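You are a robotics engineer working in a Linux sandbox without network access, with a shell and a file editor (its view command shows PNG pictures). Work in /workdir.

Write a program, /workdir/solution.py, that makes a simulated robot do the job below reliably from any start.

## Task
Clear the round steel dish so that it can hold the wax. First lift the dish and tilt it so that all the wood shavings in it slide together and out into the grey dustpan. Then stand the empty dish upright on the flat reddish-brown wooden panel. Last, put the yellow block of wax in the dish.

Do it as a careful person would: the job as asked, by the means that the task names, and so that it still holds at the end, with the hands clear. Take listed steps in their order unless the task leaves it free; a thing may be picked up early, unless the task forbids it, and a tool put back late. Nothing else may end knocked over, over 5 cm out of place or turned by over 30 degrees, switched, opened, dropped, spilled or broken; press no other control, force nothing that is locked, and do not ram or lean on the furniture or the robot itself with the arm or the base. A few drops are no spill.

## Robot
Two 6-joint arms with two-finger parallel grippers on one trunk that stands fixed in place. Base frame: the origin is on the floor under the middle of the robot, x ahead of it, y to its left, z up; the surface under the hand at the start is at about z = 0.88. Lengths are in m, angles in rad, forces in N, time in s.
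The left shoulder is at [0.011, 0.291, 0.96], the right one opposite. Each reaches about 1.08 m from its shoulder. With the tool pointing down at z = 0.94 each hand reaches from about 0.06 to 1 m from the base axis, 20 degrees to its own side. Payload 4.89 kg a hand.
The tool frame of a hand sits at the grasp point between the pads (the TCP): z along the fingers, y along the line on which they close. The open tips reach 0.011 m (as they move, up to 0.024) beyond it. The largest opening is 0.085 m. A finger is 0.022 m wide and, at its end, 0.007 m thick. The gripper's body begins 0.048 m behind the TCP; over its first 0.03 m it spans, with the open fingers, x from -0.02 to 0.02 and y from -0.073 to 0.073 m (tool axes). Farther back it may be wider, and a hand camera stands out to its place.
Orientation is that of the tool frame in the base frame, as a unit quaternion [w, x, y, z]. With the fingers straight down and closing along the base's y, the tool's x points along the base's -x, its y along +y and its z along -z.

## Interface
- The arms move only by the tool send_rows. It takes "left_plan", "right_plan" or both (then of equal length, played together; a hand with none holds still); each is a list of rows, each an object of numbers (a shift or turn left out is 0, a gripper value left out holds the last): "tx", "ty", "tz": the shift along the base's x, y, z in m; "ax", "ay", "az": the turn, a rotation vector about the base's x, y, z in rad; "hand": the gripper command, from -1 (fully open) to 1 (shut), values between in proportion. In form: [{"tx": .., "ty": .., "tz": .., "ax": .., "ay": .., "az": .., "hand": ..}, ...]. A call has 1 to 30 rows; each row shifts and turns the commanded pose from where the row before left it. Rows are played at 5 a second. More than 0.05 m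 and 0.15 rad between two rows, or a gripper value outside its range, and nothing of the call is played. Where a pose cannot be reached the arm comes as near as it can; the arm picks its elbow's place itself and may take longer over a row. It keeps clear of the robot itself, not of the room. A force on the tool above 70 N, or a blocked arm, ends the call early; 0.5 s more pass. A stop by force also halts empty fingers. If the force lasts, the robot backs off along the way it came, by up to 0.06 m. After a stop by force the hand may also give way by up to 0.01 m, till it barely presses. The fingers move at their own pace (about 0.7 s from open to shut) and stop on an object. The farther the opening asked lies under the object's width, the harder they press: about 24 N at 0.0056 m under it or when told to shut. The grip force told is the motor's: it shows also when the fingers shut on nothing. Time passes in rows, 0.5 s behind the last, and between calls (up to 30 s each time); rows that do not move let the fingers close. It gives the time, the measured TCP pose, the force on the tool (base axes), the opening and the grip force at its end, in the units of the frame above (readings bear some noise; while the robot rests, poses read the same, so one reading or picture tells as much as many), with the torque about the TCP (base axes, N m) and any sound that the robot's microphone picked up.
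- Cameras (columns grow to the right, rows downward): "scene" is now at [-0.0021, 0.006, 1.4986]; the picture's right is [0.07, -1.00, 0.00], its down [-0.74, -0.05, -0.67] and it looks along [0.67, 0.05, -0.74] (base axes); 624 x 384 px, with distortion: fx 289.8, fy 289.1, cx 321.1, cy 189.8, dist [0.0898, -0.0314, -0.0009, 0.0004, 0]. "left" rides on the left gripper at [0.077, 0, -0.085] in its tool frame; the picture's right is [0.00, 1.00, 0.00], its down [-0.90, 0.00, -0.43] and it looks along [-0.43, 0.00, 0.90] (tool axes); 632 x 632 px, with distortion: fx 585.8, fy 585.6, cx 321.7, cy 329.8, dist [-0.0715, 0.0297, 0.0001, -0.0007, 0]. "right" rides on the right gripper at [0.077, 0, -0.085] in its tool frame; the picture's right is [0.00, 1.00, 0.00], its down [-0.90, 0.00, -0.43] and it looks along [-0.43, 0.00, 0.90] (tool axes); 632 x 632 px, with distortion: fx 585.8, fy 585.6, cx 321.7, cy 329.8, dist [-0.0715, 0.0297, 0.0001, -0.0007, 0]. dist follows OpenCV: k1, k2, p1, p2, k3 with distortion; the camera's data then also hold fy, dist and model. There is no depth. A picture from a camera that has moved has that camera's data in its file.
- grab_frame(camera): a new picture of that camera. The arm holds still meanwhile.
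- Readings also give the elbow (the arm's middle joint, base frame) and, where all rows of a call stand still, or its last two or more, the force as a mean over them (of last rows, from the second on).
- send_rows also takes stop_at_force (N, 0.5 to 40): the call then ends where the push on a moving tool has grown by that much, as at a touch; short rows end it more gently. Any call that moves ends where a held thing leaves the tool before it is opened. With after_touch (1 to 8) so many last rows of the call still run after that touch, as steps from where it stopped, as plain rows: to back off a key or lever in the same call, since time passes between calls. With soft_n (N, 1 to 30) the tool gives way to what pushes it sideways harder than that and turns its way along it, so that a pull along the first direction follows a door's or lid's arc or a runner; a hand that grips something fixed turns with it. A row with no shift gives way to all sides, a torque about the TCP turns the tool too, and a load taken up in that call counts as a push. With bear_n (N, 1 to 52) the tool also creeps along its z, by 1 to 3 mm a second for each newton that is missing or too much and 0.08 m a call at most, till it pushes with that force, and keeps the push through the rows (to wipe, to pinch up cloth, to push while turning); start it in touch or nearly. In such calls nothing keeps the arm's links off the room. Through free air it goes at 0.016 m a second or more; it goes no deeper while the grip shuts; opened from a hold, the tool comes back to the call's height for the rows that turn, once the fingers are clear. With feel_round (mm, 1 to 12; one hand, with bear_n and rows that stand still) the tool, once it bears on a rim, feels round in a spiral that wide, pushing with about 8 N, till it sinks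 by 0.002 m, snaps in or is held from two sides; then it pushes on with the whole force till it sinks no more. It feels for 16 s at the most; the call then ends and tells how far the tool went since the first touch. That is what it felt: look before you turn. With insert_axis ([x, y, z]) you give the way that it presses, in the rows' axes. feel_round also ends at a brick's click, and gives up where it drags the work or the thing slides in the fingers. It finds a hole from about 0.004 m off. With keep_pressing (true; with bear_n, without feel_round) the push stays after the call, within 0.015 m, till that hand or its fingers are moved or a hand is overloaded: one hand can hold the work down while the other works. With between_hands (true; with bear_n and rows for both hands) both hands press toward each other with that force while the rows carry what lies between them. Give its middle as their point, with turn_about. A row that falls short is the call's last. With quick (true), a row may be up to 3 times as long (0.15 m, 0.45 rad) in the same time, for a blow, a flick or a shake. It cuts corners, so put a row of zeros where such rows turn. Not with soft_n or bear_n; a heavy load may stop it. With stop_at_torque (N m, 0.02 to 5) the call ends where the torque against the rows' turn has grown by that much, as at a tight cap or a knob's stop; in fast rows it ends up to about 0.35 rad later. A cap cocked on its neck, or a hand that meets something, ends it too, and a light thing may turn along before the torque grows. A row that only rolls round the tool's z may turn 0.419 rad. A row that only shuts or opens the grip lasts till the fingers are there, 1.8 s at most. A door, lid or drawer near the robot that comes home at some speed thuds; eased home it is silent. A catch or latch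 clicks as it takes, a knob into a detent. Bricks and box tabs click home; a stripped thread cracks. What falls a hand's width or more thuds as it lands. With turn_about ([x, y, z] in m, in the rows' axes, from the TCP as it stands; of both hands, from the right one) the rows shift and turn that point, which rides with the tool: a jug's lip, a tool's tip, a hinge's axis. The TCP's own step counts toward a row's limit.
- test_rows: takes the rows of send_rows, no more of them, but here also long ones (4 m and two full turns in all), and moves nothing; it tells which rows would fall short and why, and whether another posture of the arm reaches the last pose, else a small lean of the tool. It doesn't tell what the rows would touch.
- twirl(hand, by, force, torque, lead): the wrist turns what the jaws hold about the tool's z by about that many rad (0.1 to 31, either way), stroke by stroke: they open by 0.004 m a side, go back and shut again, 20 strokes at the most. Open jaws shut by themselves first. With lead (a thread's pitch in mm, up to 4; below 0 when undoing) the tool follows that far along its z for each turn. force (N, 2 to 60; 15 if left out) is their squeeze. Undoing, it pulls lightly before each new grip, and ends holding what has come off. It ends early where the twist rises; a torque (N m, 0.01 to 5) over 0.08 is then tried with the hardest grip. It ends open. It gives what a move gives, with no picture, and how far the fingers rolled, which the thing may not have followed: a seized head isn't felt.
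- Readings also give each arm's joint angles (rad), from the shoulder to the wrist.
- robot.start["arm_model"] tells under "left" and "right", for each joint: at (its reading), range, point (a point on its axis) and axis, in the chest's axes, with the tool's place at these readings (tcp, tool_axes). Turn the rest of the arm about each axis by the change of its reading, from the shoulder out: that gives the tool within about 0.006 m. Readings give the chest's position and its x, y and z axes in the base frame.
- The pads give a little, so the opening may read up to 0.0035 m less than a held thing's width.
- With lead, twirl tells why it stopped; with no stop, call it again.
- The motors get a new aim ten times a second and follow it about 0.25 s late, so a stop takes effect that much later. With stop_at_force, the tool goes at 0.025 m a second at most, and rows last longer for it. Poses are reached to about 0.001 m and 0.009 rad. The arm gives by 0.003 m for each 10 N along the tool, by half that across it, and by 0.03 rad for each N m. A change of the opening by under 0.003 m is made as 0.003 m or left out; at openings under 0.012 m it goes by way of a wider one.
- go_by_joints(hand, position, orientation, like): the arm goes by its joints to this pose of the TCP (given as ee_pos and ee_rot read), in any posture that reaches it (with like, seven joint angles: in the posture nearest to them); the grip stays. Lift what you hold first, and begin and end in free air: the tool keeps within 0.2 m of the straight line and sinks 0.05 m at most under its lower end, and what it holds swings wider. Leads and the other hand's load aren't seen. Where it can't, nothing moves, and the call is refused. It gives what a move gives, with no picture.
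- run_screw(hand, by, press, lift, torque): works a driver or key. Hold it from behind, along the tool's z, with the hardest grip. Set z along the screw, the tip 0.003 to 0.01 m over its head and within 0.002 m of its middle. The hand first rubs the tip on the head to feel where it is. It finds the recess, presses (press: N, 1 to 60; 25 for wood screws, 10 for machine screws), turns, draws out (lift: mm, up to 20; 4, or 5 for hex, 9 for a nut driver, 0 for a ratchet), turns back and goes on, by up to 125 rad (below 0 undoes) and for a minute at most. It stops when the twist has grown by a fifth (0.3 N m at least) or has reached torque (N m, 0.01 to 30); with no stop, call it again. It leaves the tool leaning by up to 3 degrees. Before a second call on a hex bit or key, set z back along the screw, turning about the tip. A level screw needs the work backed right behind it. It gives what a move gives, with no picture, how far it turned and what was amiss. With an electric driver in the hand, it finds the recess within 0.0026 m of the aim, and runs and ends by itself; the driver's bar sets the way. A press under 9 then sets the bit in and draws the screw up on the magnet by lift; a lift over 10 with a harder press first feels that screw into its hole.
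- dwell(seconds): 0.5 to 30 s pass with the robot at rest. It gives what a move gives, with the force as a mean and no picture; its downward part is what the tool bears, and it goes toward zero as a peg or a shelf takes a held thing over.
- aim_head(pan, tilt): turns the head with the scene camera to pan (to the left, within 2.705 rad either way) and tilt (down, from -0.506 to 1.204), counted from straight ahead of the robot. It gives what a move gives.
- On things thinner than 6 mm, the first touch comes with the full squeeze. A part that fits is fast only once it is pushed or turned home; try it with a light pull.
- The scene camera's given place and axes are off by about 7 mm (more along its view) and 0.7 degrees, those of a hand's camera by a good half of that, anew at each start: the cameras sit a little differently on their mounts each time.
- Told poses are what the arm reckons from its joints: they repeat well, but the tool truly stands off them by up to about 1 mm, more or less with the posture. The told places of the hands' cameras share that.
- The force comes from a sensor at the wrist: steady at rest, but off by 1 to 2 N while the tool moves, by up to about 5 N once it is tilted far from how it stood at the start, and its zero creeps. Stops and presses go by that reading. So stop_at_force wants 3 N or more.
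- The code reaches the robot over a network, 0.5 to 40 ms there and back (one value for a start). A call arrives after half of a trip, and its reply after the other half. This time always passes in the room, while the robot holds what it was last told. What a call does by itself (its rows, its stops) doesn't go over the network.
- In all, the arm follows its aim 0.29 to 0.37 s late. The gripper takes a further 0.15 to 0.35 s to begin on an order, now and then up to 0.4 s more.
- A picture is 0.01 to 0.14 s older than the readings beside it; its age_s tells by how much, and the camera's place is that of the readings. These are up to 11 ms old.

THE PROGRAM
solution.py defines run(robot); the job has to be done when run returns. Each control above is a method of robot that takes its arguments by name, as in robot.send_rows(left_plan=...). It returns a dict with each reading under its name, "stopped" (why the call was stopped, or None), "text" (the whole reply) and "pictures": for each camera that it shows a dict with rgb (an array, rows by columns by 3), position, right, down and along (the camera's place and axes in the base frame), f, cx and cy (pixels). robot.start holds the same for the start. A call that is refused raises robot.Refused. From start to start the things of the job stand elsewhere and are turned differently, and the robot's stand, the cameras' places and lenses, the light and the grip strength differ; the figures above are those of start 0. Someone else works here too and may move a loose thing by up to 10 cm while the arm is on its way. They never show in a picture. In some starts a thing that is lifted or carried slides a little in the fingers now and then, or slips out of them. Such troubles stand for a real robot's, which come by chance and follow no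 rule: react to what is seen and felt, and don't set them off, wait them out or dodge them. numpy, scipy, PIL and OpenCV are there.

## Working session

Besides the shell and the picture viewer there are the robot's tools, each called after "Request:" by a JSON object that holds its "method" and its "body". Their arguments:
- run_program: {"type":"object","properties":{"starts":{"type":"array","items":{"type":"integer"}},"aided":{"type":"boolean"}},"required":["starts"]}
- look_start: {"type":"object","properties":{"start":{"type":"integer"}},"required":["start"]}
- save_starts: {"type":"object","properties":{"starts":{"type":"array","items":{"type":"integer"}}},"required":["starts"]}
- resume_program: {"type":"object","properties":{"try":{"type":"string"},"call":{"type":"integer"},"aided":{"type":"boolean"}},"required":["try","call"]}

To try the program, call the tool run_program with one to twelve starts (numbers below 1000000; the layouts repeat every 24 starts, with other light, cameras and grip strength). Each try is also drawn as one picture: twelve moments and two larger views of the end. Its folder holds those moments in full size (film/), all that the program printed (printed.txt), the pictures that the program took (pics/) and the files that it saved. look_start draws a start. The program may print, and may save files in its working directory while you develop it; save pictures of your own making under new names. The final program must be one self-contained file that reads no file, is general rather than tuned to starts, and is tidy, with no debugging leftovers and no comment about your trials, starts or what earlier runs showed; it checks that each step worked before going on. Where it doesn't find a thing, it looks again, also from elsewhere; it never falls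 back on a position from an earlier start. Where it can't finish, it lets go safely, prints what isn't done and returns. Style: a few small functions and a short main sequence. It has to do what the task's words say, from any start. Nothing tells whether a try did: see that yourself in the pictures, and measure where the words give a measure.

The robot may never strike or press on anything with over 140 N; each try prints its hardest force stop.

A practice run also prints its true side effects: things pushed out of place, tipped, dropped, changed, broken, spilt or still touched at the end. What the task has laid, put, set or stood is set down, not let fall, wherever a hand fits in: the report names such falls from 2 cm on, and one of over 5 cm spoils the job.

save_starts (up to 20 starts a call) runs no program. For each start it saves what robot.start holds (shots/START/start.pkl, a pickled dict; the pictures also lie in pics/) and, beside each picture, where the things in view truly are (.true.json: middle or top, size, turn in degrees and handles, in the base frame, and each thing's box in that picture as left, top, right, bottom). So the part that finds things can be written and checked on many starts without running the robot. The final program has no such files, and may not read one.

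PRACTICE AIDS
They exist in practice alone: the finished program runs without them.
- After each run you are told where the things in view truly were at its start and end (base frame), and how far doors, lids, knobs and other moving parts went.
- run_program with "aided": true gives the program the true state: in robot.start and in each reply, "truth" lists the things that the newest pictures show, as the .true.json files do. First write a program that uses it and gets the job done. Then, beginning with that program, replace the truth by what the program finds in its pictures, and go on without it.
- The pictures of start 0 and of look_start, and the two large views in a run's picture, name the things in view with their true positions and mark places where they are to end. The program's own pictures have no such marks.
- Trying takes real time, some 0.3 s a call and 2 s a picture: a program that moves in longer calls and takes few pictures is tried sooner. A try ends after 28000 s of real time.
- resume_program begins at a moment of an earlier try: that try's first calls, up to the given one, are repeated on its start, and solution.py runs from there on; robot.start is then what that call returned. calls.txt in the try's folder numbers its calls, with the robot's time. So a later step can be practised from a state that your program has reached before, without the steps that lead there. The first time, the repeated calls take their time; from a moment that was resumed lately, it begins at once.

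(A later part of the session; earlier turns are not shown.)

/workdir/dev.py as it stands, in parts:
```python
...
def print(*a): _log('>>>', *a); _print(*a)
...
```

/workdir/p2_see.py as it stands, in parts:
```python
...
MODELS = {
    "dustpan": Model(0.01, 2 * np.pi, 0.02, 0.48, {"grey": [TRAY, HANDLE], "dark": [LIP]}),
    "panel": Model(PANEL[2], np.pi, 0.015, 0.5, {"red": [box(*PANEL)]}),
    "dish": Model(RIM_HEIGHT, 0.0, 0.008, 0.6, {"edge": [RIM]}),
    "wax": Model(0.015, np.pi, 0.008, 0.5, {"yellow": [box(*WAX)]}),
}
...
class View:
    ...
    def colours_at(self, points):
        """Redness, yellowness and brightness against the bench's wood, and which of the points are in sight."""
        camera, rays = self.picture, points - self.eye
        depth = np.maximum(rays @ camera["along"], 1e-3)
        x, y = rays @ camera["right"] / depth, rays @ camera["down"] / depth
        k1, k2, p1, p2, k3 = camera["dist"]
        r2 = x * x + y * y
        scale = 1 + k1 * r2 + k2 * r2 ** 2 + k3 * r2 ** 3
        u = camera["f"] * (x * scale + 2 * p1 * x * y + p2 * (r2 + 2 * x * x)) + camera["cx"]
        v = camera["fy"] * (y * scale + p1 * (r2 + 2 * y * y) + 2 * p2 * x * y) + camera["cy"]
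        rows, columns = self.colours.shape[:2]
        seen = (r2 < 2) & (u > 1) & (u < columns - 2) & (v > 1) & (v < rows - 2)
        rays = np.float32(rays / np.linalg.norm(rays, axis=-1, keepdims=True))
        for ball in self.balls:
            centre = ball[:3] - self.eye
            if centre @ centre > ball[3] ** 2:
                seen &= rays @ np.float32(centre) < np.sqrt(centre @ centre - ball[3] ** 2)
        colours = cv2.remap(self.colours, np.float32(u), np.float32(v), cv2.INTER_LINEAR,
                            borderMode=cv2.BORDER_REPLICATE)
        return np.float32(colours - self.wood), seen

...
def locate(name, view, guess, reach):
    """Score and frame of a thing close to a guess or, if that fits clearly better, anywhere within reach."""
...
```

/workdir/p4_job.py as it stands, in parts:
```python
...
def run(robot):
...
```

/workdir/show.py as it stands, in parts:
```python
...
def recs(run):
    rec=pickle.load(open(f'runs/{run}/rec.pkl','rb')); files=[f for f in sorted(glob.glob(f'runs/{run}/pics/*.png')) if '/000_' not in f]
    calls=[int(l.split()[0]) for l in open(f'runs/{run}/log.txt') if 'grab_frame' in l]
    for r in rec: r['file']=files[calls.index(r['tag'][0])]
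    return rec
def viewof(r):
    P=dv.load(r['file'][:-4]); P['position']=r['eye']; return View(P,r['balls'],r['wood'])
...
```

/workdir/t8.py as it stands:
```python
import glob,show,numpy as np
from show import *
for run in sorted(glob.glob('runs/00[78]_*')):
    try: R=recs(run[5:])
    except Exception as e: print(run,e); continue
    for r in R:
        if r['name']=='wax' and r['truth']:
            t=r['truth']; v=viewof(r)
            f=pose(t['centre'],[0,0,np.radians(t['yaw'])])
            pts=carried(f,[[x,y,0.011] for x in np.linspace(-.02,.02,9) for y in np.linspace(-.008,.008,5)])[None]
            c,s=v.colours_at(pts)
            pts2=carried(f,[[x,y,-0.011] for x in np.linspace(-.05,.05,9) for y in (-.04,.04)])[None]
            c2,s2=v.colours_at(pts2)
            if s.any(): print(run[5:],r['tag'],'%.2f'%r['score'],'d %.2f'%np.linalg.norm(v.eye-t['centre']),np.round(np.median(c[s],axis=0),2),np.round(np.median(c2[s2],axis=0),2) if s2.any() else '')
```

```bash
cd /workdir; sed -i "s/for r in R:/for r in [r for r in R if 'score' in r]:/" t8.py; sed -i "s/runs\/00\[78\]_\*/runs\/008_*/" t8.py; python t8.py | awk 'NR%1==0' | head -120; python show.py 008_start26:13,14,3 008_start34:19,20,41,42 008_start29:13,14 008_start30:13,14 008_start33:46
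```

```text
008_start25 (45, 'scene') 0.83 d 0.92 [0.04 0.39 0.37] [ 0.01  0.04 -0.05]
008_start25 (48, 'left') 0.91 d 0.24 [0.05 0.45 0.43] [-0.    0.01  0.06]
008_start25 (54, 'scene') 0.83 d 0.92 [0.04 0.39 0.36] [ 0.01  0.04 -0.06]
008_start25 (57, 'left') 0.91 d 0.24 [0.05 0.46 0.41] [-0.    0.    0.04]
008_start25 (59, 'left') 0.32 d 0.16 [0.06 0.5  0.28] [ 0.01  0.02 -0.07]
008_start25 (66, 'scene') 0.84 d 0.92 [0.04 0.4  0.36] [ 0.01  0.03 -0.05]
008_start25 (69, 'left') 0.90 d 0.24 [0.05 0.46 0.39] [-0.    0.01  0.01]
008_start25 (71, 'left') 0.89 d 0.16 [0.08 0.46 0.33] [0.01 0.02 0.04]
008_start25 (78, 'scene') 0.82 d 0.92 [0.04 0.39 0.36] [ 0.01  0.03 -0.06]
008_start25 (81, 'left') 0.90 d 0.24 [0.05 0.46 0.36] [ 0.    0.   -0.03]
008_start25 (83, 'left') 0.36 d 0.16 [0.06 0.49 0.33] [ 0.01  0.02 -0.02]
008_start25 (86, 'left') 0.49 d 0.13 [0.09 0.44 0.03] [ 0.    0.03 -0.05]
008_start25 (89, 'scene') 0.83 d 0.92 [0.04 0.4  0.36] [ 0.01  0.03 -0.06]
008_start25 (92, 'left') 0.75 d 0.24 [0.05 0.45 0.35] [-0.01  0.   -0.02]
008_start25 (94, 'left') 0.47 d 0.16 [0.06 0.48 0.27] [ 0.01  0.02 -0.09]
008_start25 (101, 'scene') 0.84 d 0.92 [0.04 0.39 0.36] [ 0.01  0.03 -0.05]
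008_start25 (104, 'left') 0.89 d 0.24 [0.05 0.45 0.37] [-0.01  0.   -0.01]
008_start25 (106, 'left') 0.26 d 0.16 [0.04 0.51 0.34] [ 0.01  0.02 -0.15]
008_start27 (29, 'scene') 0.83 d 1.01 [0.04 0.42 0.35] [ 0.    0.03 -0.  ]
008_start27 (32, 'left') 0.90 d 0.24 [0.05 0.49 0.34] [-0.01 -0.01 -0.03]
008_start27 (34, 'left') 0.88 d 0.16 [0.06 0.49 0.34] [-0.03 -0.03  0.07]
008_start27 (37, 'left') 0.41 d 0.13 [ 0.06  0.47 -0.02] [-0.04 -0.04 -0.26]
008_start27 (46, 'left') 0.78 d 0.24 [0.05 0.47 0.38] [ 0.01  0.   -0.32]
008_start28 (29, 'scene') 0.79 d 0.93 [0.05 0.47 0.35] [ 0.01  0.01 -0.05]
008_start28 (32, 'left') 0.92 d 0.25 [0.06 0.45 0.26] [-0.01 -0.03 -0.13]
008_start28 (34, 'left') 0.89 d 0.16 [0.07 0.44 0.12] [-0.01 -0.03 -0.18]
008_start28 (37, 'left') 0.40 d 0.14 [ 0.06  0.41 -0.09] [-0.01 -0.03 -0.34]
008_start28 (46, 'left') 0.76 d 0.24 [0.06 0.32 0.28] [ 0.04  0.06 -0.48]
008_start29 (48, 'scene') 0.85 d 0.93 [0.03 0.19 0.1 ] [ 0.01  0.02 -0.02]
008_start29 (51, 'left') 0.90 d 0.23 [0.05 0.42 0.31] [-0.01 -0.03 -0.08]
008_start29 (53, 'left') 0.87 d 0.15 [0.08 0.46 0.08] [-0.   -0.04 -0.22]
008_start29 (56, 'left') 0.47 d 0.12 [ 0.09  0.46 -0.24] [ 0.   -0.05 -0.25]
008_start29 (65, 'left') 0.83 d 0.23 [0.06 0.43 0.18] [ 0.03  0.06 -0.51]
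008_start30 (59, 'scene') 0.85 d 0.71 [0.04 0.42 0.4 ] [-0.01 -0.02  0.08]
008_start30 (62, 'left') 0.94 d 0.23 [0.1  0.55 0.32] [ 0.03  0.05 -0.  ]
008_start30 (68, 'scene') 0.84 d 0.76 [0.04 0.38 0.42] [-0.02 -0.02  0.04]
008_start30 (71, 'left') 0.94 d 0.23 [0.1  0.55 0.44] [0.02 0.04 0.09]
008_start30 (73, 'left') 0.92 d 0.15 [0.14 0.57 0.21] [ 0.06  0.09 -0.02]
008_start30 (76, 'left') 0.50 d 0.12 [ 0.12  0.53 -0.15] [ 0.04  0.05 -0.1 ]
008_start30 (85, 'left') 0.83 d 0.22 [0.09 0.47 0.17] [ 0.03  0.07 -0.56]
008_start31 (30, 'scene') 0.85 d 0.92 [0.06 0.49 0.23] [0.01 0.02 0.04]
008_start31 (33, 'left') 0.91 d 0.23 [0.05 0.43 0.36] [ 0.   -0.01 -0.07]
008_start31 (35, 'left') 0.89 d 0.15 [0.07 0.45 0.25] [ 0.01  0.01 -0.07]
008_start31 (38, 'left') 0.45 d 0.13 [ 0.07  0.41 -0.11] [ 0.01  0.01 -0.21]
008_start31 (47, 'left') 0.79 d 0.23 [0.05 0.47 0.26] [ 0.01  0.03 -0.54]
008_start33 (29, 'scene') 0.81 d 1.01 [0.04 0.44 0.38] [-0.    0.02 -0.01]
008_start33 (32, 'left') 0.85 d 0.23 [0.05 0.47 0.23] [-0.01 -0.01 -0.13]
008_start33 (34, 'left') 0.75 d 0.14 [0.05 0.42 0.02] [ 0.01  0.01 -0.29]
008_start33 (38, 'scene') 0.81 d 0.99 [0.04 0.43 0.37] [-0.01  0.01 -0.02]
008_start33 (41, 'left') 0.85 d 0.23 [0.05 0.48 0.26] [-0.02 -0.01 -0.14]
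008_start33 (43, 'left') 0.77 d 0.16 [0.06 0.48 0.13] [-0.01 -0.01 -0.21]
008_start33 (46, 'left') 0.26 d 0.13 [ 0.05  0.41 -0.12] [-0.02 -0.04 -0.26]
008_start33 (50, 'scene') 0.80 d 0.99 [0.04 0.42 0.38] [-0.01  0.01 -0.02]
008_start33 (53, 'left') 0.84 d 0.23 [0.05 0.48 0.26] [-0.02 -0.01 -0.15]
008_start33 (55, 'left') 0.78 d 0.16 [0.06 0.47 0.17] [-0.01 -0.01 -0.17]
008_start33 (58, 'left') 0.27 d 0.13 [ 0.05  0.4  -0.05] [-0.02 -0.04 -0.24]
008_start33 (62, 'scene') 0.80 d 0.99 [0.04 0.43 0.37] [-0.    0.01 -0.02]
008_start33 (65, 'left') 0.85 d 0.23 [0.05 0.47 0.28] [-0.02 -0.01 -0.12]
008_start33 (67, 'left') 0.79 d 0.15 [0.06 0.46 0.17] [-0.02 -0.01 -0.16]
008_start33 (70, 'left') 0.24 d 0.13 [ 0.05  0.42 -0.02] [-0.02 -0.03 -0.28]
008_start33 (74, 'scene') 0.81 d 0.99 [0.04 0.42 0.37] [-0.    0.01 -0.02]
008_start33 (77, 'left') 0.84 d 0.23 [0.05 0.48 0.24] [-0.02 -0.01 -0.16]
008_start33 (79, 'left') 0.77 d 0.16 [0.06 0.47 0.1 ] [-0.02 -0.01 -0.24]
008_start33 (82, 'left') 0.23 d 0.13 [ 0.06  0.42 -0.12] [-0.02 -0.03 -0.3 ]
008_start33 (86, 'scene') 0.80 d 0.99 [0.04 0.43 0.38] [-0.    0.01 -0.03]
008_start33 (89, 'left') 0.83 d 0.23 [0.05 0.48 0.19] [-0.02 -0.01 -0.22]
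008_start33 (91, 'left') 0.80 d 0.15 [0.07 0.47 0.18] [-0.02 -0.02 -0.1 ]
008_start33 (94, 'left') 0.27 d 0.13 [ 0.05  0.42 -0.06] [-0.02 -0.03 -0.23]
008_start35 (29, 'scene') 0.80 d 0.97 [0.06 0.4  0.25] [ 0.02  0.02 -0.15]
008_start35 (32, 'left') 0.91 d 0.26 [0.06 0.43 0.47] [ 0.01 -0.01 -0.  ]
008_start35 (34, 'left') 0.88 d 0.17 [0.06 0.42 0.29] [ 0.03  0.01 -0.18]
008_start35 (37, 'left') 0.45 d 0.14 [0.05 0.34 0.07] [ 0.03  0.01 -0.27]
008_start35 (46, 'left') 0.73 d 0.25 [0.05 0.35 0.38] [ 0.06  0.05 -0.36]
```

View /workdir/v.png

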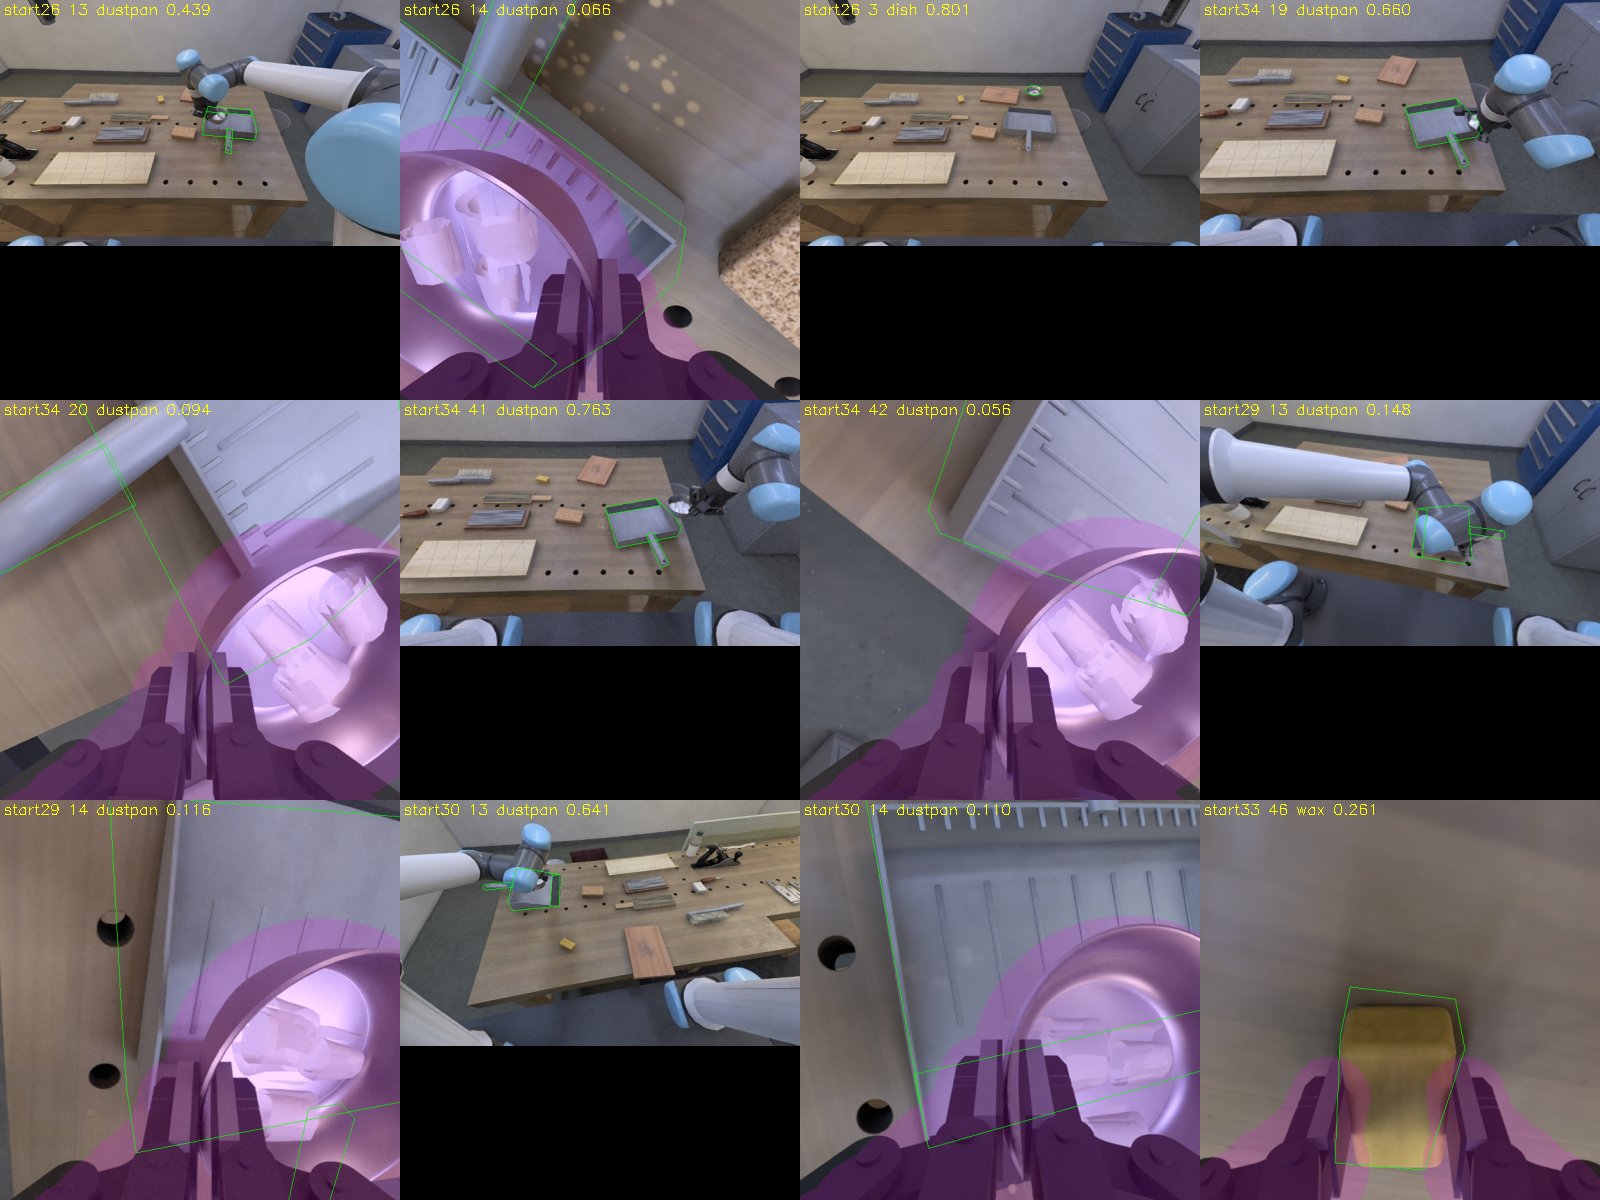

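```bash
cd /workdir; sed -i 's/if centre @ centre > ball\[3\] \*\* 2:/if centre @ centre > 2 * ball[3] ** 2:      # not the camera'"'"'s own housing/' p2_see.py; grep -n "own housing" p2_see.py
cat > t9.py <<'E'
import glob,sys,show,numpy as np
from show import *
from multiprocessing import Pool
def err(r,p):
    t=r['truth']; y=np.radians(t['yaw']); xy=np.array(t['centre'][:2])+(0.035*np.array([np.cos(y),np.sin(y)]) if r['name']=='dustpan' else 0)
    per=MODELS[r['name']].turns or 1e-9
    return np.round(1000*(p[:2,3]-xy)), round(np.degrees((np.arctan2(p[1,0],p[0,0])-y+per/2)%per-per/2))
def job(run):
    out=[]
    for r in recs(run[5:]):
        if r['kind']=='locate' and r['name']==sys.argv[1] and r['tag'][1]!='scene' and r['tag'][0]<int(sys.argv[2]):
            v=viewof(r); s,p=locate(r['name'],v,r['guess'],0.12)
            out.append(f"{run[5:]} {r['tag']} old {r['score']:.2f} {err(r,r['found'])} new {s:.2f} {err(r,p)} guess {err(r,r['guess'])}")
    return out
with Pool(6) as P:
    for o in P.map(job,sorted(glob.glob('runs/008_*'))): print('\n'.join(o))
E
nproc; python t9.py dustpan 45; python t9.py wax 65; python t9.py panel 60
```

```text
57:            if centre @ centre > 2 * ball[3] ** 2:      # not the camera's own housing
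2
008_start25 (14, 'right') old 0.15 (array([-2.,  1.]), -2) new 0.15 (array([-10.,   1.]), -2) guess (array([-5., -4.]), 0)
008_start25 (22, 'right') old 0.15 (array([-5.,  1.]), -2) new 0.15 (array([-17.,   1.]), -2) guess (array([-2.,  1.]), -2)
008_start25 (30, 'right') old 0.14 (array([-5.,  1.]), 0) new 0.14 (array([-10.,   1.]), 0) guess (array([-5.,  1.]), -2)
008_start26 (14, 'right') old 0.07 (array([22., 13.]), 3) new 0.07 (array([22., 13.]), 3) guess (array([-11.,   6.]), 1)
008_start26 (33, 'right') old 0.07 (array([24.,  8.]), 1) new 0.07 (array([24.,  8.]), 1) guess (array([-11.,   6.]), 1)
008_start27 (14, 'left') old 0.31 (array([-1.,  1.]), 2) new 0.31 (array([-1.,  1.]), 2) guess (array([-6.,  6.]), 0)
008_start28 (14, 'left') old 0.44 (array([-1., -1.]), 0) new 0.44 (array([-1., -1.]), 0) guess (array([6., 1.]), 0)
008_start29 (14, 'left') old 0.12 (array([-18.,  -4.]), 8) new 0.12 (array([-18.,  -4.]), 8) guess (array([-8., -2.]), 0)
008_start29 (33, 'left') old 0.12 (array([-26.,  -7.]), 8) new 0.12 (array([-26.,  -7.]), 8) guess (array([-8., -2.]), 0)
008_start30 (14, 'left') old 0.11 (array([ 1., 40.]), 1) new 0.11 (array([ 1., 40.]), 1) guess (array([-9.,  2.]), 1)
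008_start30 (33, 'left') old 0.17 (array([-1., 12.]), -179) new 0.17 (array([-1., 12.]), -179) guess (array([-9.,  2.]), 1)
008_start31 (15, 'right') old 0.26 (array([-2.,  2.]), 1) new 0.26 (array([-2.,  2.]), 1) guess (array([13., -6.]), -1)
008_start32 (14, 'right') old 0.24 (array([ 3., -0.]), 0) new 0.24 (array([ 3., -0.]), 0) guess (array([-7., -0.]), 0)
008_start33 (14, 'right') old 0.32 (array([ 1., -1.]), -1) new 0.32 (array([ 1., -1.]), -1) guess (array([6., 1.]), 1)
008_start34 (14, 'right') old 0.20 (array([ 55., -79.]), -103) new 0.21 (array([ 55., -81.]), -105) guess (array([ -7., -12.]), -1)
008_start34 (17, 'right') old 0.12 (array([  -4., -131.]), 123) new 0.06 (array([-23.,   4.]), 7) guess (array([ -5., -13.]), -1)
008_start34 (20, 'right') old 0.09 (array([-24., -23.]), -9) new 0.09 (array([-24., -23.]), -9) guess (array([ -6., -13.]), -1)
008_start34 (39, 'right') old 0.19 (array([ 53., -79.]), -103) new 0.20 (array([ 50., -79.]), -103) guess (array([ -5., -12.]), -1)
008_start34 (42, 'right') old 0.06 (array([-28.,   4.]), 7) new 0.06 (array([-28.,   4.]), 7) guess (array([ -5., -13.]), -1)
008_start35 (14, 'right') old 0.34 (array([0., 1.]), 0) new 0.34 (array([0., 1.]), 0) guess (array([ 0., 13.]), 0)
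008_start42 (15, 'left') old 0.28 (array([ 35., -19.]), 88) new 0.27 (array([ 35., -19.]), 88) guess (array([26., -6.]), 2)
008_start42 (37, 'left') old 0.27 (array([ 35., -19.]), 88) new 0.27 (array([ 35., -19.]), 88) guess (array([26., -6.]), 2)
008_start25 (48, 'left') old 0.91 (array([ 1., -2.]), 0) new 0.91 (array([ 1., -2.]), 0) guess (array([-5.,  1.]), 0)
008_start25 (50, 'left') old 0.22 (array([-2.,  1.]), 6) new 0.88 (array([ 0., -2.]), 0) guess (array([ 1., -2.]), 0)
008_start25 (57, 'left') old 0.91 (array([ 1., -2.]), 0) new 0.91 (array([ 1., -2.]), 0) guess (array([-5.,  1.]), 0)
008_start25 (59, 'left') old 0.32 (array([2., 1.]), -2) new 0.88 (array([ 1., -0.]), 0) guess (array([ 1., -2.]), 0)
008_start25 (62, 'left') old 0.17 (array([-41., -93.]), -90) new 0.47 (array([-3., -2.]), 6) guess (array([1., 2.]), 0)

008_start27 (32, 'left') old 0.90 (array([ 0., -0.]), -1) new 0.90 (array([ 0., -0.]), -1) guess (array([-3.,  9.]), -3)
008_start27 (34, 'left') old 0.88 (array([-2., -0.]), -1) new 0.88 (array([-2., -0.]), -1) guess (array([ 0., -0.]), -1)
008_start27 (37, 'left') old 0.41 (array([-3.,  2.]), 4) new 0.41 (array([-3.,  2.]), 4) guess (array([-2., -0.]), 0)
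008_start27 (46, 'left') old 0.78 (array([-1., -0.]), -2) new 0.78 (array([-1., -0.]), -2) guess (array([-0., -1.]), -10)
008_start28 (32, 'left') old 0.92 (array([-1., -1.]), -1) new 0.92 (array([-1., -1.]), -1) guess (array([8., 5.]), -3)
008_start28 (34, 'left') old 0.89 (array([0., 1.]), 1) new 0.89 (array([0., 1.]), 1) guess (array([-1., -1.]), -1)
008_start28 (37, 'left') old 0.40 (array([-2., -2.]), -6) new 0.46 (array([-2.,  1.]), -6) guess (array([0., 1.]), 0)
008_start28 (46, 'left') old 0.76 (array([ 2., -6.]), -1) new 0.76 (array([ 2., -6.]), -1) guess (array([-1., -1.]), -85)
008_start29 (51, 'left') old 0.90 (array([-1., -1.]), 1) new 0.90 (array([-1., -1.]), 1) guess (array([-16.,   4.]), 3)
008_start29 (53, 'left') old 0.87 (array([-1., -1.]), 1) new 0.87 (array([-1., -1.]), 1) guess (array([-1., -1.]), 1)
008_start29 (56, 'left') old 0.47 (array([0., 2.]), 2) new 0.47 (array([0., 2.]), 2) guess (array([-1., -1.]), 0)
008_start30 (62, 'left') old 0.94 (array([ 0., -1.]), 0) new 0.94 (array([ 0., -1.]), 0) guess (array([-6.,  1.]), -4)
008_start30 (64, 'left') old 0.37 (array([-2.,  1.]), 1) new 0.37 (array([-2.,  1.]), 1) guess (array([-60.,   4.]), 1)
008_start31 (33, 'left') old 0.91 (array([2., 1.]), -1) new 0.91 (array([2., 1.]), -1) guess (array([20.,  1.]), -3)
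008_start31 (35, 'left') old 0.89 (array([1., 1.]), -1) new 0.89 (array([1., 1.]), -1) guess (array([2., 1.]), -1)
008_start31 (38, 'left') old 0.45 (array([-4.,  2.]), 7) new 0.45 (array([-4.,  2.]), 7) guess (array([1., 1.]), -1)
008_start31 (47, 'left') old 0.79 (array([-0.,  0.]), -1) new 0.79 (array([-0.,  0.]), -1) guess (array([2., 0.]), 85)

008_start33 (32, 'left') old 0.85 (array([2., 1.]), -1) new 0.85 (array([2., 1.]), -1) guess (array([5., 6.]), -1)
008_start33 (34, 'left') old 0.75 (array([0., 2.]), -4) new 0.75 (array([0., 2.]), -4) guess (array([27., 55.]), 6)
008_start33 (41, 'left') old 0.85 (array([-2.,  0.]), 0) new 0.85 (array([-2.,  0.]), 0) guess (array([5., 6.]), 0)
008_start33 (43, 'left') old 0.77 (array([0., 0.]), 0) new 0.77 (array([0., 0.]), 0) guess (array([-2.,  0.]), 0)
008_start33 (46, 'left') old 0.26 (array([-3., -3.]), -8) new 0.26 (array([-3., -3.]), -8) guess (array([0., 0.]), 0)
008_start33 (53, 'left') old 0.84 (array([-2.,  0.]), 0) new 0.84 (array([-2.,  0.]), 0) guess (array([5., 6.]), 0)
008_start33 (55, 'left') old 0.78 (array([-2.,  0.]), 0) new 0.78 (array([-2.,  0.]), 0) guess (array([-2.,  0.]), 0)
008_start33 (58, 'left') old 0.27 (array([-3., -2.]), -6) new 0.27 (array([-3., -2.]), -6) guess (array([-2., -1.]), 0)

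008_start35 (32, 'left') old 0.91 (array([0., 0.]), 1) new 0.91 (array([0., 0.]), 1) guess (array([-5., 12.]), -1)
008_start35 (34, 'left') old 0.88 (array([ 0., -2.]), 1) new 0.88 (array([ 0., -2.]), 1) guess (array([0., 0.]), 1)
008_start35 (37, 'left') old 0.45 (array([ 1., -3.]), 2) new 0.51 (array([2., 2.]), 4) guess (array([ 0., -2.]), 0)
008_start35 (46, 'left') old 0.73 (array([ 4., -4.]), 0) new 0.73 (array([ 4., -4.]), 0) guess (array([-0.,  1.]), 0)

008_start25 (38, 'right') old 0.42 (array([-1.,  1.]), 0) new 0.42 (array([-1.,  1.]), 0) guess (array([-11.,   1.]), 2)

008_start27 (22, 'left') old 0.34 (array([-3.,  2.]), -2) new 0.34 (array([-3.,  2.]), -2) guess (array([-5.,  9.]), 0)
008_start28 (22, 'left') old 0.37 (array([-0., -0.]), 0) new 0.37 (array([-0., -0.]), 0) guess (array([4., 9.]), 0)
008_start29 (41, 'left') old 0.40 (array([-2., -3.]), 0) new 0.40 (array([-2., -3.]), 0) guess (array([-26.,  -1.]), 0)
008_start30 (52, 'left') old 0.35 (array([0., 2.]), -1) new 0.35 (array([0., 2.]), -1) guess (array([-11.,   4.]), 1)
008_start31 (23, 'right') old 0.43 (array([ 1., -2.]), 0) new 0.43 (array([ 1., -2.]), 0) guess (array([16., -2.]), 0)

008_start33 (22, 'right') old 0.37 (array([-1.,  4.]), 2) new 0.37 (array([-1.,  4.]), 2) guess (array([-5.,  6.]), 0)

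008_start35 (22, 'right') old 0.48 (array([1., 3.]), 0) new 0.48 (array([1., 3.]), 0) guess (array([-12.,  13.]), 2)
```

```bash
cd /workdir; cut -c1-190 runs/008_start32/log.txt | sed -n '22,85p'; python show.py 008_start32:24,26 2>&1 | tail -1; grep grab runs/008_start32/log.txt | head -20
```

```text
 11 t=18.8 r n=8 [0.8217, -0.3173, 1.0042] w=0.0065 F=[0.7, 0.9, -1.2]
        T dish [0.865, -0.336, 0.986] yaw 25.0 tilt 2
 12 t=23.1 r n=18 [0.3064, -0.2269, 1.0067] w=0.006 F=[1.2, 0.3, -0.2]
        T dish [0.349, -0.205, 0.988] yaw 76.0 tilt 4
 13 grab_frame {'camera': 'scene'}
      locate dustpan (13, 'scene') [ 0.408 -0.24   0.88 ] tilt 0 score 0.60 moved 0 err [-7. -0.] dyaw -0
 14 grab_frame {'camera': 'right'}
      locate dustpan (14, 'right') [ 0.418 -0.24   0.88 ] tilt 0 score 0.24 moved 10 err [ 3. -0.] dyaw -0
 15 t=32.1 r n=30 [0.3707, -0.2592, 0.9847] w=0.006 F=[-1.2, 0.2, -1.3]
        T dish [0.379, -0.216, 0.958] yaw 62.0 tilt 78
 16 t=35.4 r n=13 [0.409, -0.2828, 1.0298] w=0.006 F=[-1.5, -0.6, -1.7]
        T dish [0.406, -0.233, 1.018] yaw 50.0 tilt 114
 17 t=36.9 r n=4 [0.409, -0.2828, 1.0297] w=0.006 F=[-1.3, -0.7, -1.4]
 18 t=41.8 r n=29 [0.326, -0.2321, 1.0415] w=0.0 F=[0.7, 0.4, 0.2] STOP stopped in row 22 (right hand): the held thing left the tool; the comm
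        T dish [0.354, -0.204, 0.904] yaw 75.0 tilt 0
        T dustpan [0.387, -0.263, 0.912] yaw 44.0 tilt 0
>>> clear_dish: the dish slipped out of the fingers
 19 t=46.3 r n=19 [0.2991, -0.2858, 1.4402] w=0.0 F=[0.0, 0.1, -0.3]
 20 grab_frame {'camera': 'scene'}
      locate dustpan (20, 'scene') [ 0.405 -0.238  0.88 ] tilt 0 score 0.74 moved 320 err [-7.  1.] dyaw -0
      locate panel (20, 'scene') [0.832 0.287 0.88 ] tilt 0 score 0.87 moved 357 err [1. 3.] dyaw -1
      locate dish (20, 'scene') [ 0.349 -0.203  0.88 ] tilt 0 score 0.85 moved 339 err [-5.  1.]
      GRIP dish left lean 21 cam +0.24 yaw 55
 21 t=48.7 l n=1 [0.3, 0.286, 1.4394] w=0.0204 F=[0.0, -0.2, 0.0] hand=0.53
 22 t=53.0 l n=18 [0.2765, -0.2526, 1.034] w=0.0204 F=[0.1, -0.5, -0.4]
 23 grab_frame {'camera': 'left'}
      locate dish (23, 'left') [ 0.358 -0.204  0.88 ] tilt 0 score 0.77 moved 9 err [ 4. -0.]
 24 t=54.4 l n=3 [0.3042, -0.2276, 0.9567] w=0.0204 F=[-0.9, -2.1, 3.0]
 25 grab_frame {'camera': 'left'}
      locate dish (25, 'left') [ 0.359 -0.205  0.88 ] tilt 0 score 0.63 moved 1 err [ 5. -1.]
 26 t=55.6 l n=8 [0.3042, -0.2275, 0.9568] w=0.0204 F=[-0.7, -1.1, 1.8] STOP stopped in row 2 (left hand): the force on the tool changed by as much
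>>> clear_dish: the fingers do not get round the dish
 27 t=56.9 l n=1 [0.304, -0.2279, 0.9566] w=0.0332 F=[-0.1, -0.6, 0.2] hand=0.21
 28 t=59.0 l n=7 [0.2795, -0.2636, 1.0688] w=0.0332 F=[-0.2, -0.3, -0.9]
 29 t=63.3 l n=18 [0.2989, 0.2853, 1.4389] w=0.0332 F=[-0.2, -0.1, 0.0]
 30 grab_frame {'camera': 'scene'}
      locate dustpan (30, 'scene') [ 0.405 -0.238  0.88 ] tilt 0 score 0.75 moved 320 err [-6.  1.] dyaw -0
      locate panel (30, 'scene') [0.832 0.287 0.88 ] tilt 0 score 0.87 moved 357 err [1. 3.] dyaw -1
      locate dish (30, 'scene') [ 0.348 -0.204  0.88 ] tilt 0 score 0.84 moved 340 err [-5. -0.]
      GRIP dish left lean 21 cam +0.24 yaw 55
 31 t=65.3 l n=1 [0.299, 0.2853, 1.439] w=0.0204 F=[-0.1, 0.3, 0.2] hand=0.53
 32 t=69.6 l n=18 [0.2752, -0.2529, 1.0338] w=0.0204 F=[-0.1, -0.4, -0.3]
 33 grab_frame {'camera': 'left'}
      locate dish (33, 'left') [ 0.357 -0.205  0.88 ] tilt 0 score 0.78 moved 9 err [ 4. -1.]
 34 t=71.0 l n=3 [0.3038, -0.2288, 0.9566] w=0.0204 F=[-0.4, -1.7, 2.6]
 35 grab_frame {'camera': 'left'}
      locate dish (35, 'left') [ 0.358 -0.204  0.88 ] tilt 0 score 0.63 moved 1 err [ 5. -0.]
 36 t=72.1 l n=8 [0.3038, -0.2287, 0.9568] w=0.0201 F=[0.1, -0.3, 1.6] STOP stopped in row 2 (left hand): the force on the tool changed by as much
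>>> clear_dish: the fingers do not get round the dish
 37 t=73.4 l n=1 [0.3036, -0.2288, 0.9562] w=0.0332 F=[0.1, -0.5, 0.2] hand=0.22
 38 t=75.5 l n=7 [0.2789, -0.2644, 1.0683] w=0.0332 F=[0.0, -0.4, -0.1]
 39 t=80.0 l n=18 [0.3001, 0.2857, 1.4406] w=0.0332 F=[0.1, -0.1, -0.1]
 40 grab_frame {'camera': 'scene'}
      locate dustpan (40, 'scene') [ 0.405 -0.238  0.88 ] tilt 0 score 0.75 moved 320 err [-6.  1.] dyaw -0
      locate panel (40, 'scene') [0.832 0.287 0.88 ] tilt 0 score 0.87 moved 357 err [1. 3.] dyaw -1
      locate dish (40, 'scene') [ 0.348 -0.204  0.88 ] tilt 0 score 0.86 moved 340 err [-4. -0.]
      GRIP dish left lean 21 cam +0.24 yaw 55
 41 t=82.0 l n=1 [0.2998, 0.2862, 1.4408] w=0.0201 F=[-0.1, 0.0, 0.5] hand=0.53
 42 t=86.3 l n=18 [0.2771, -0.2536, 1.0337] w=0.0201 F=[0.0, -0.7, -0.4]
 43 grab_frame {'camera': 'left'}
      locate dish (43, 'left') [ 0.357 -0.205  0.88 ] tilt 0 score 0.77 moved 9 err [ 5. -1.]
 44 t=87.7 l n=3 [0.3031, -0.229, 0.9565] w=0.0204 F=[-0.8, -1.9, 2.5]
 45 grab_frame {'camera': 'left'}
      locate dish (45, 'left') [ 0.358 -0.204  0.88 ] tilt 0 score 0.63 moved 1 err [ 5. -0.]
IndexError: list index out of range
  3 grab_frame {'camera': 'scene'}
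  6 grab_frame {'camera': 'right'}
  8 grab_frame {'camera': 'right'}
 13 grab_frame {'camera': 'scene'}
 14 grab_frame {'camera': 'right'}
 20 grab_frame {'camera': 'scene'}
 23 grab_frame {'camera': 'left'}
 25 grab_frame {'camera': 'left'}
 30 grab_frame {'camera': 'scene'}
 33 grab_frame {'camera': 'left'}
 35 grab_frame {'camera': 'left'}
 40 grab_frame {'camera': 'scene'}
 43 grab_frame {'camera': 'left'}
 45 grab_frame {'camera': 'left'}
 50 grab_frame {'camera': 'scene'}
 53 grab_frame {'camera': 'left'}
 55 grab_frame {'camera': 'left'}
 60 grab_frame {'camera': 'scene'}
 63 grab_frame {'camera': 'left'}
 65 grab_frame {'camera': 'left'}
```

```bash
cd /workdir; cut -c1-190 runs/008_start30/log.txt | sed -n '55,125p'; cut -c1-190 runs/008_start42/log.txt | sed -n '1,60p'
```

```text
 28 t=47.4 l n=7 [0.4643, 0.1904, 0.9214] w=0.0189 F=[0.2, 1.2, 0.0]
 29 t=48.9 l n=1 [0.4643, 0.1904, 0.9214] w=0.0059 F=[0.8, 0.9, -0.3] hand=1.00
 30 t=51.1 l n=8 [0.4639, 0.1905, 1.0062] w=0.0059 F=[0.3, 2.4, -1.8]
        T dish [0.487, 0.232, 0.986] yaw -124.0 tilt 1
 31 t=53.9 l n=10 [0.6092, 0.2016, 1.0058] w=0.0059 F=[0.0, -0.3, 0.1]
        T dish [0.657, 0.196, 0.986] yaw 169.0 tilt 2
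 32 grab_frame {'camera': 'scene'}
      locate dustpan (32, 'scene') [0.702 0.248 0.88 ] tilt 0 score 0.64 moved 0 err [-9.  2.] dyaw 1
 33 grab_frame {'camera': 'left'}
      locate dustpan (33, 'left') [0.71  0.258 0.88 ] tilt 0 score 0.17 moved 13 err [-1. 12.] dyaw -179
 34 t=62.4 l n=30 [0.662, 0.2616, 0.9885] w=0.0059 F=[6.0, 0.0, -0.2]
        T dish [0.681, 0.224, 0.958] yaw 145.0 tilt 80
 35 t=65.7 l n=13 [0.6931, 0.2964, 1.0381] w=0.0059 F=[11.2, -1.1, 0.4]
        T dish [0.701, 0.248, 1.021] yaw 123.0 tilt 113
 36 t=67.2 l n=4 [0.6931, 0.2964, 1.0379] w=0.0059 F=[11.2, -0.8, 0.3]
 37 t=73.7 l n=29 [0.6164, 0.2116, 1.0071] w=0.0059 F=[-0.5, 0.5, -0.2]
        T dish [0.664, 0.208, 0.987] yaw 171.0 tilt 4
 38 grab_frame {'camera': 'left'}
      refine dish (38, 'left') [0.666 0.207 0.965] tilt 0 score 0.23 moved 1 err [ 1. -1.]
      litter (38, 'left') 0.000 shavings(pan) [(-0.063, 0.042, 0.892), (-0.058, 0.008, 0.89), (0.013, 0.025, 0.893)]
 39 t=77.0 l n=19 [0.3677, -0.0542, 1.0118] w=0.0 F=[-0.4, -0.5, 1.7] STOP stopped in row 13 (left hand): the held thing left the tool; the comma
        T dish [0.448, 0.006, 0.9] yaw 153.0 tilt 0
>>> clear_dish: the dish slipped out of the fingers
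 40 t=82.6 l n=24 [0.3, 0.287, 1.4387] w=0.0 F=[0.7, 0.1, -1.0]
 41 grab_frame {'camera': 'scene'}
      locate panel (41, 'scene') [ 0.266 -0.231  0.88 ] tilt 0 score 0.85 moved 423 err [-5.  2.] dyaw 1
      locate dish (41, 'scene') [0.437 0.007 0.88 ] tilt 0 score 0.87 moved 183 err [-11.   1.]
      GRIP dish left lean 16 cam -0.00 yaw -105
 42 t=84.2 l n=1 [0.2998, 0.2866, 1.4384] w=0.02 F=[0.4, -0.4, 0.2] hand=0.53
 43 t=87.5 l n=13 [0.459, 0.0851, 1.0387] w=0.02 F=[1.6, 0.0, 0.8]
 44 grab_frame {'camera': 'left'}
      locate dish (44, 'left') [0.448 0.006 0.88 ] tilt 0 score 0.79 moved 11 err [0. 0.]
 45 t=88.9 l n=3 [0.4631, 0.0623, 0.9564] w=0.02 F=[1.2, 0.3, 0.8]
 46 grab_frame {'camera': 'left'}
      locate dish (46, 'left') [0.449 0.006 0.88 ] tilt 0 score 0.58 moved 1 err [1. 0.]
 47 t=91.0 l n=7 [0.4616, 0.0522, 0.9226] w=0.02 F=[1.9, 0.6, 1.1]
 48 t=92.3 l n=1 [0.4615, 0.0522, 0.9225] w=0.0052 F=[1.6, 0.8, 1.5] hand=1.00
 49 t=94.6 l n=8 [0.4615, 0.0523, 1.008] w=0.0052 F=[2.5, 0.2, -0.3]
        T dish [0.449, 0.006, 0.986] yaw 154.0 tilt 1
 50 t=97.3 l n=10 [0.299, -0.1959, 1.015] w=0.0052 F=[2.1, -0.2, 0.0]
        T dish [0.265, -0.23, 0.993] yaw 128.0 tilt 1
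 51 grab_frame {'camera': 'scene'}
      locate panel (51, 'scene') [ 0.26  -0.229  0.88 ] tilt 0 score 0.53 moved 6 err [-11.   4.] dyaw 1
 52 grab_frame {'camera': 'left'}
      locate panel (52, 'left') [ 0.271 -0.231  0.88 ] tilt 0 score 0.35 moved 11 err [0. 2.] dyaw -1
 53 t=99.3 l n=4 [0.3054, -0.1957, 0.9665] w=0.0044 F=[2.0, -0.4, 0.5]
        T dish [0.271, -0.23, 0.944] yaw 131.0 tilt 2
 54 t=102.9 l n=18 [0.3056, -0.1958, 0.9416] w=0.0044 F=[1.9, 0.1, -0.5] STOP stopped in row 15 (left hand): the force on the tool changed by as muc
        T dish [0.271, -0.23, 0.92] yaw 131.0 tilt 1
 55 t=104.4 l n=1 [0.3057, -0.1958, 0.9418] w=0.0181 F=[1.7, 0.0, 0.3] hand=0.59
        T dish [0.271, -0.23, 0.918] yaw 131.0 tilt 0
 56 t=106.5 l n=7 [0.3286, -0.1722, 1.0567] w=0.0181 F=[1.7, 0.8, 0.6]
 57 grab_frame {'camera': 'left'}
      locate dish (57, 'left') [ 0.27  -0.23   0.898] tilt 0 score 0.93 moved 1 err [-1.  0.]
      refine panel (57, 'left') [ 0.271 -0.232  0.88 ] tilt 0 score 0.35 moved 2 err [0. 1.] dyaw 1
      litter (57, 'left') 0.000 shavings(pan) [(-0.063, 0.042, 0.892), (-0.058, 0.008, 0.89), (0.013, 0.025, 0.893)]
 58 t=110.7 l n=16 [0.2996, 0.285, 1.4405] w=0.0181 F=[1.4, 0.1, 0.0]
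 59 grab_frame {'camera': 'scene'}
      locate wax (59, 'scene') [0.344 0.084 0.88 ] tilt 0 score 0.85 moved 288 err [-6.  1.] dyaw -4
      GRIP wax left lean 0 cam -0.00 yaw 48
 60 t=112.4 l n=1 [0.2997, 0.2851, 1.4406] w=0.0522 F=[1.4, -0.3, 0.2] hand=-0.22
 61 t=115.5 l n=12 [0.3439, 0.0842, 1.0273] w=0.0522 F=[0.6, 0.1, 0.7]
 62 grab_frame {'camera': 'left'}
      locate wax (62, 'left') [0.35  0.082 0.88 ] tilt 0 score 0.94 moved 6 err [ 0. -1.] dyaw 0
 63 t=116.9 l n=3 [0.3509, 0.0818, 0.942] w=0.0522 F=[0.9, 0.1, 0.7]
        T wax [0.41, 0.078, 0.891] yaw 51.0 tilt 0
 64 grab_frame {'camera': 'left'}
      locate wax (64, 'left') [0.408 0.079 0.88 ] tilt 0 score 0.37 moved 58 err [-2.  1.] dyaw 1
>>> put_wax: the wax is not where it should be
 65 t=118.4 l n=1 [0.3509, 0.0819, 0.942] w=0.0659 F=[1.0, 0.4, 0.4] hand=-0.53
        T wax [0.449, 0.076, 0.891] yaw 51.0 tilt 0
        T dish [0.81, -0.253, 0.9] yaw 59.0 tilt 0
        T dustpan [0.55, -0.245, 0.912] yaw -66.0 tilt 0
        T panel [0.931, 0.219, 0.889] yaw 171.0 tilt 0
        T wax [0.782, -0.075, 0.891] yaw 140.0 tilt 0
  1 t=2.4 r n=5 [0.3001, -0.286, 1.4395] w=0.0853 F=[0.1, 0.0, -0.4]
  2 t=4.7 l n=8 [0.299, 0.2861, 1.4403] w=0.0853 F=[0.1, -0.2, -0.6]
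  3 grab_frame {'camera': 'scene'}
      locate dustpan (3, 'scene') [ 0.59  -0.283  0.88 ] tilt 0 score 0.62 moved 284 err [26. -6.] dyaw 2
      locate panel (3, 'scene') [0.958 0.227 0.88 ] tilt 0 score 0.75 moved 407 err [26.  8.] dyaw -1
      locate dish (3, 'scene') [ 0.83  -0.254  0.88 ] tilt 0 score 0.57 moved 330 err [20. -1.]
  4 grab_frame {'camera': 'right'}
      locate dish (4, 'right') [ 0.801 -0.257  0.88 ] tilt 0 score 0.90 moved 314 err [-9. -4.]
      GRIP dish left lean 38 cam +0.54 yaw 5
  5 t=7.2 l n=1 [0.2993, 0.286, 1.4403] w=0.0205 F=[0.4, 0.2, -0.3] hand=0.53
  6 t=13.3 l n=27 [0.6985, -0.224, 1.0163] w=0.0205 F=[0.5, -0.1, 0.7]
  7 grab_frame {'camera': 'left'}
      locate dish (7, 'left') [ 0.813 -0.253  0.88 ] tilt 0 score 0.71 moved 13 err [3. 0.]
  8 t=14.7 l n=3 [0.7642, -0.2154, 0.9485] w=0.0205 F=[0.4, -0.3, 0.6]
  9 grab_frame {'camera': 'left'}
      locate dish (9, 'left') [ 0.812 -0.253  0.88 ] tilt 0 score 0.41 moved 1 err [2. 0.]
 10 t=16.9 l n=7 [0.7835, -0.2138, 0.9199] w=0.0205 F=[0.4, -0.4, 1.1]
 11 t=18.2 l n=1 [0.7836, -0.2136, 0.9199] w=0.0065 F=[0.3, -0.3, 1.2] hand=1.00
 12 t=20.5 l n=8 [0.784, -0.2137, 1.0048] w=0.0065 F=[0.7, -0.6, -0.5]
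        T dish [0.81, -0.252, 0.986] yaw 60.0 tilt 1
 13 t=23.5 l n=11 [0.4918, -0.3118, 1.0054] w=0.0065 F=[-0.4, -0.2, 0.4]
        T dish [0.536, -0.328, 0.987] yaw 96.0 tilt 2
 14 grab_frame {'camera': 'scene'}
      locate dustpan (14, 'scene') [ 0.45  -0.324  0.88 ] tilt 0 score 0.21 moved 146 err [-114.  -47.] dyaw -22
 15 grab_frame {'camera': 'left'}
      locate dustpan (15, 'left') [ 0.599 -0.296  0.88 ] tilt 0 score 0.28 moved 16 err [ 35. -19.] dyaw 88
 16 t=26.5 l n=30 [0.492, -0.3119, 1.0058] w=0.0065 F=[-0.3, -0.4, 0.9]
 17 t=29.8 l n=13 [0.5264, -0.2822, 1.0516] w=0.0065 F=[-0.1, -0.4, -0.6]
        T dish [0.559, -0.309, 1.024] yaw 102.0 tilt 36
>>> clear_dish: the left hand fell short
 18 t=30.8 l n=1 [0.5262, -0.2823, 1.0707] w=0.0065 F=[0.1, 0.2, -1.0]
        T dish [0.559, -0.309, 1.043] yaw 102.0 tilt 36
 19 t=33.7 l n=11 [0.7837, -0.2138, 1.0058] w=0.0065 F=[0.4, -0.6, 0.4]
        T dish [0.813, -0.252, 0.986] yaw 63.0 tilt 3
 20 t=35.4 l n=5 [0.7836, -0.2135, 0.9445] w=0.0065 F=[0.5, -0.5, 0.2]
        T dish [0.813, -0.252, 0.925] yaw 63.0 tilt 3
 21 t=38.9 l n=18 [0.7836, -0.2141, 0.9213] w=0.0065 F=[0.8, -0.6, 1.1] STOP stopped in row 15 (left hand): the force on the tool changed by as muc
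        T dish [0.813, -0.252, 0.902] yaw 63.0 tilt 3
 22 t=40.4 l n=1 [0.7837, -0.2141, 0.9214] w=0.02 F=[0.6, -0.4, 1.2] hand=0.54
        T dish [0.813, -0.252, 0.9] yaw 64.0 tilt 0
 23 t=42.5 l n=7 [0.7116, -0.2205, 1.0164] w=0.02 F=[1.2, -0.3, 0.1]
 24 t=48.6 l n=27 [0.3015, 0.2865, 1.4406] w=0.02 F=[0.4, 0.1, -0.6]
 25 grab_frame {'camera': 'scene'}
      locate dustpan (25, 'scene') [ 0.59  -0.283  0.88 ] tilt 0 score 0.62 moved 284 err [26. -6.] dyaw 2
      locate panel (25, 'scene') [0.959 0.227 0.88 ] tilt 0 score 0.75 moved 408 err [28.  8.] dyaw -1
      locate dish (25, 'scene') [ 0.842 -0.258  0.88 ] tilt 0 score 0.59 moved 340 err [29. -6.]
 26 grab_frame {'camera': 'right'}
      locate dish (26, 'right') [ 0.803 -0.256  0.88 ] tilt 0 score 0.88 moved 315 err [-10.  -4.]
      GRIP dish left lean 38 cam +0.54 yaw 5
 27 t=50.3 l n=1 [0.3013, 0.2865, 1.4407] w=0.02 F=[0.2, -0.1, -0.3] hand=0.53
 28 t=56.4 l n=27 [0.7007, -0.2234, 1.0169] w=0.02 F=[0.6, -0.3, 0.7]
 29 grab_frame {'camera': 'left'}
      locate dish (29, 'left') [ 0.814 -0.252  0.88 ] tilt 0 score 0.86 moved 12 err [1. 0.]
 30 t=57.8 l n=3 [0.7644, -0.2147, 0.9484] w=0.02 F=[0.7, -0.2, 1.1]
 31 grab_frame {'camera': 'left'}
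      locate dish (31, 'left') [ 0.814 -0.251  0.88 ] tilt 0 score 0.46 moved 1 err [1. 1.]
```

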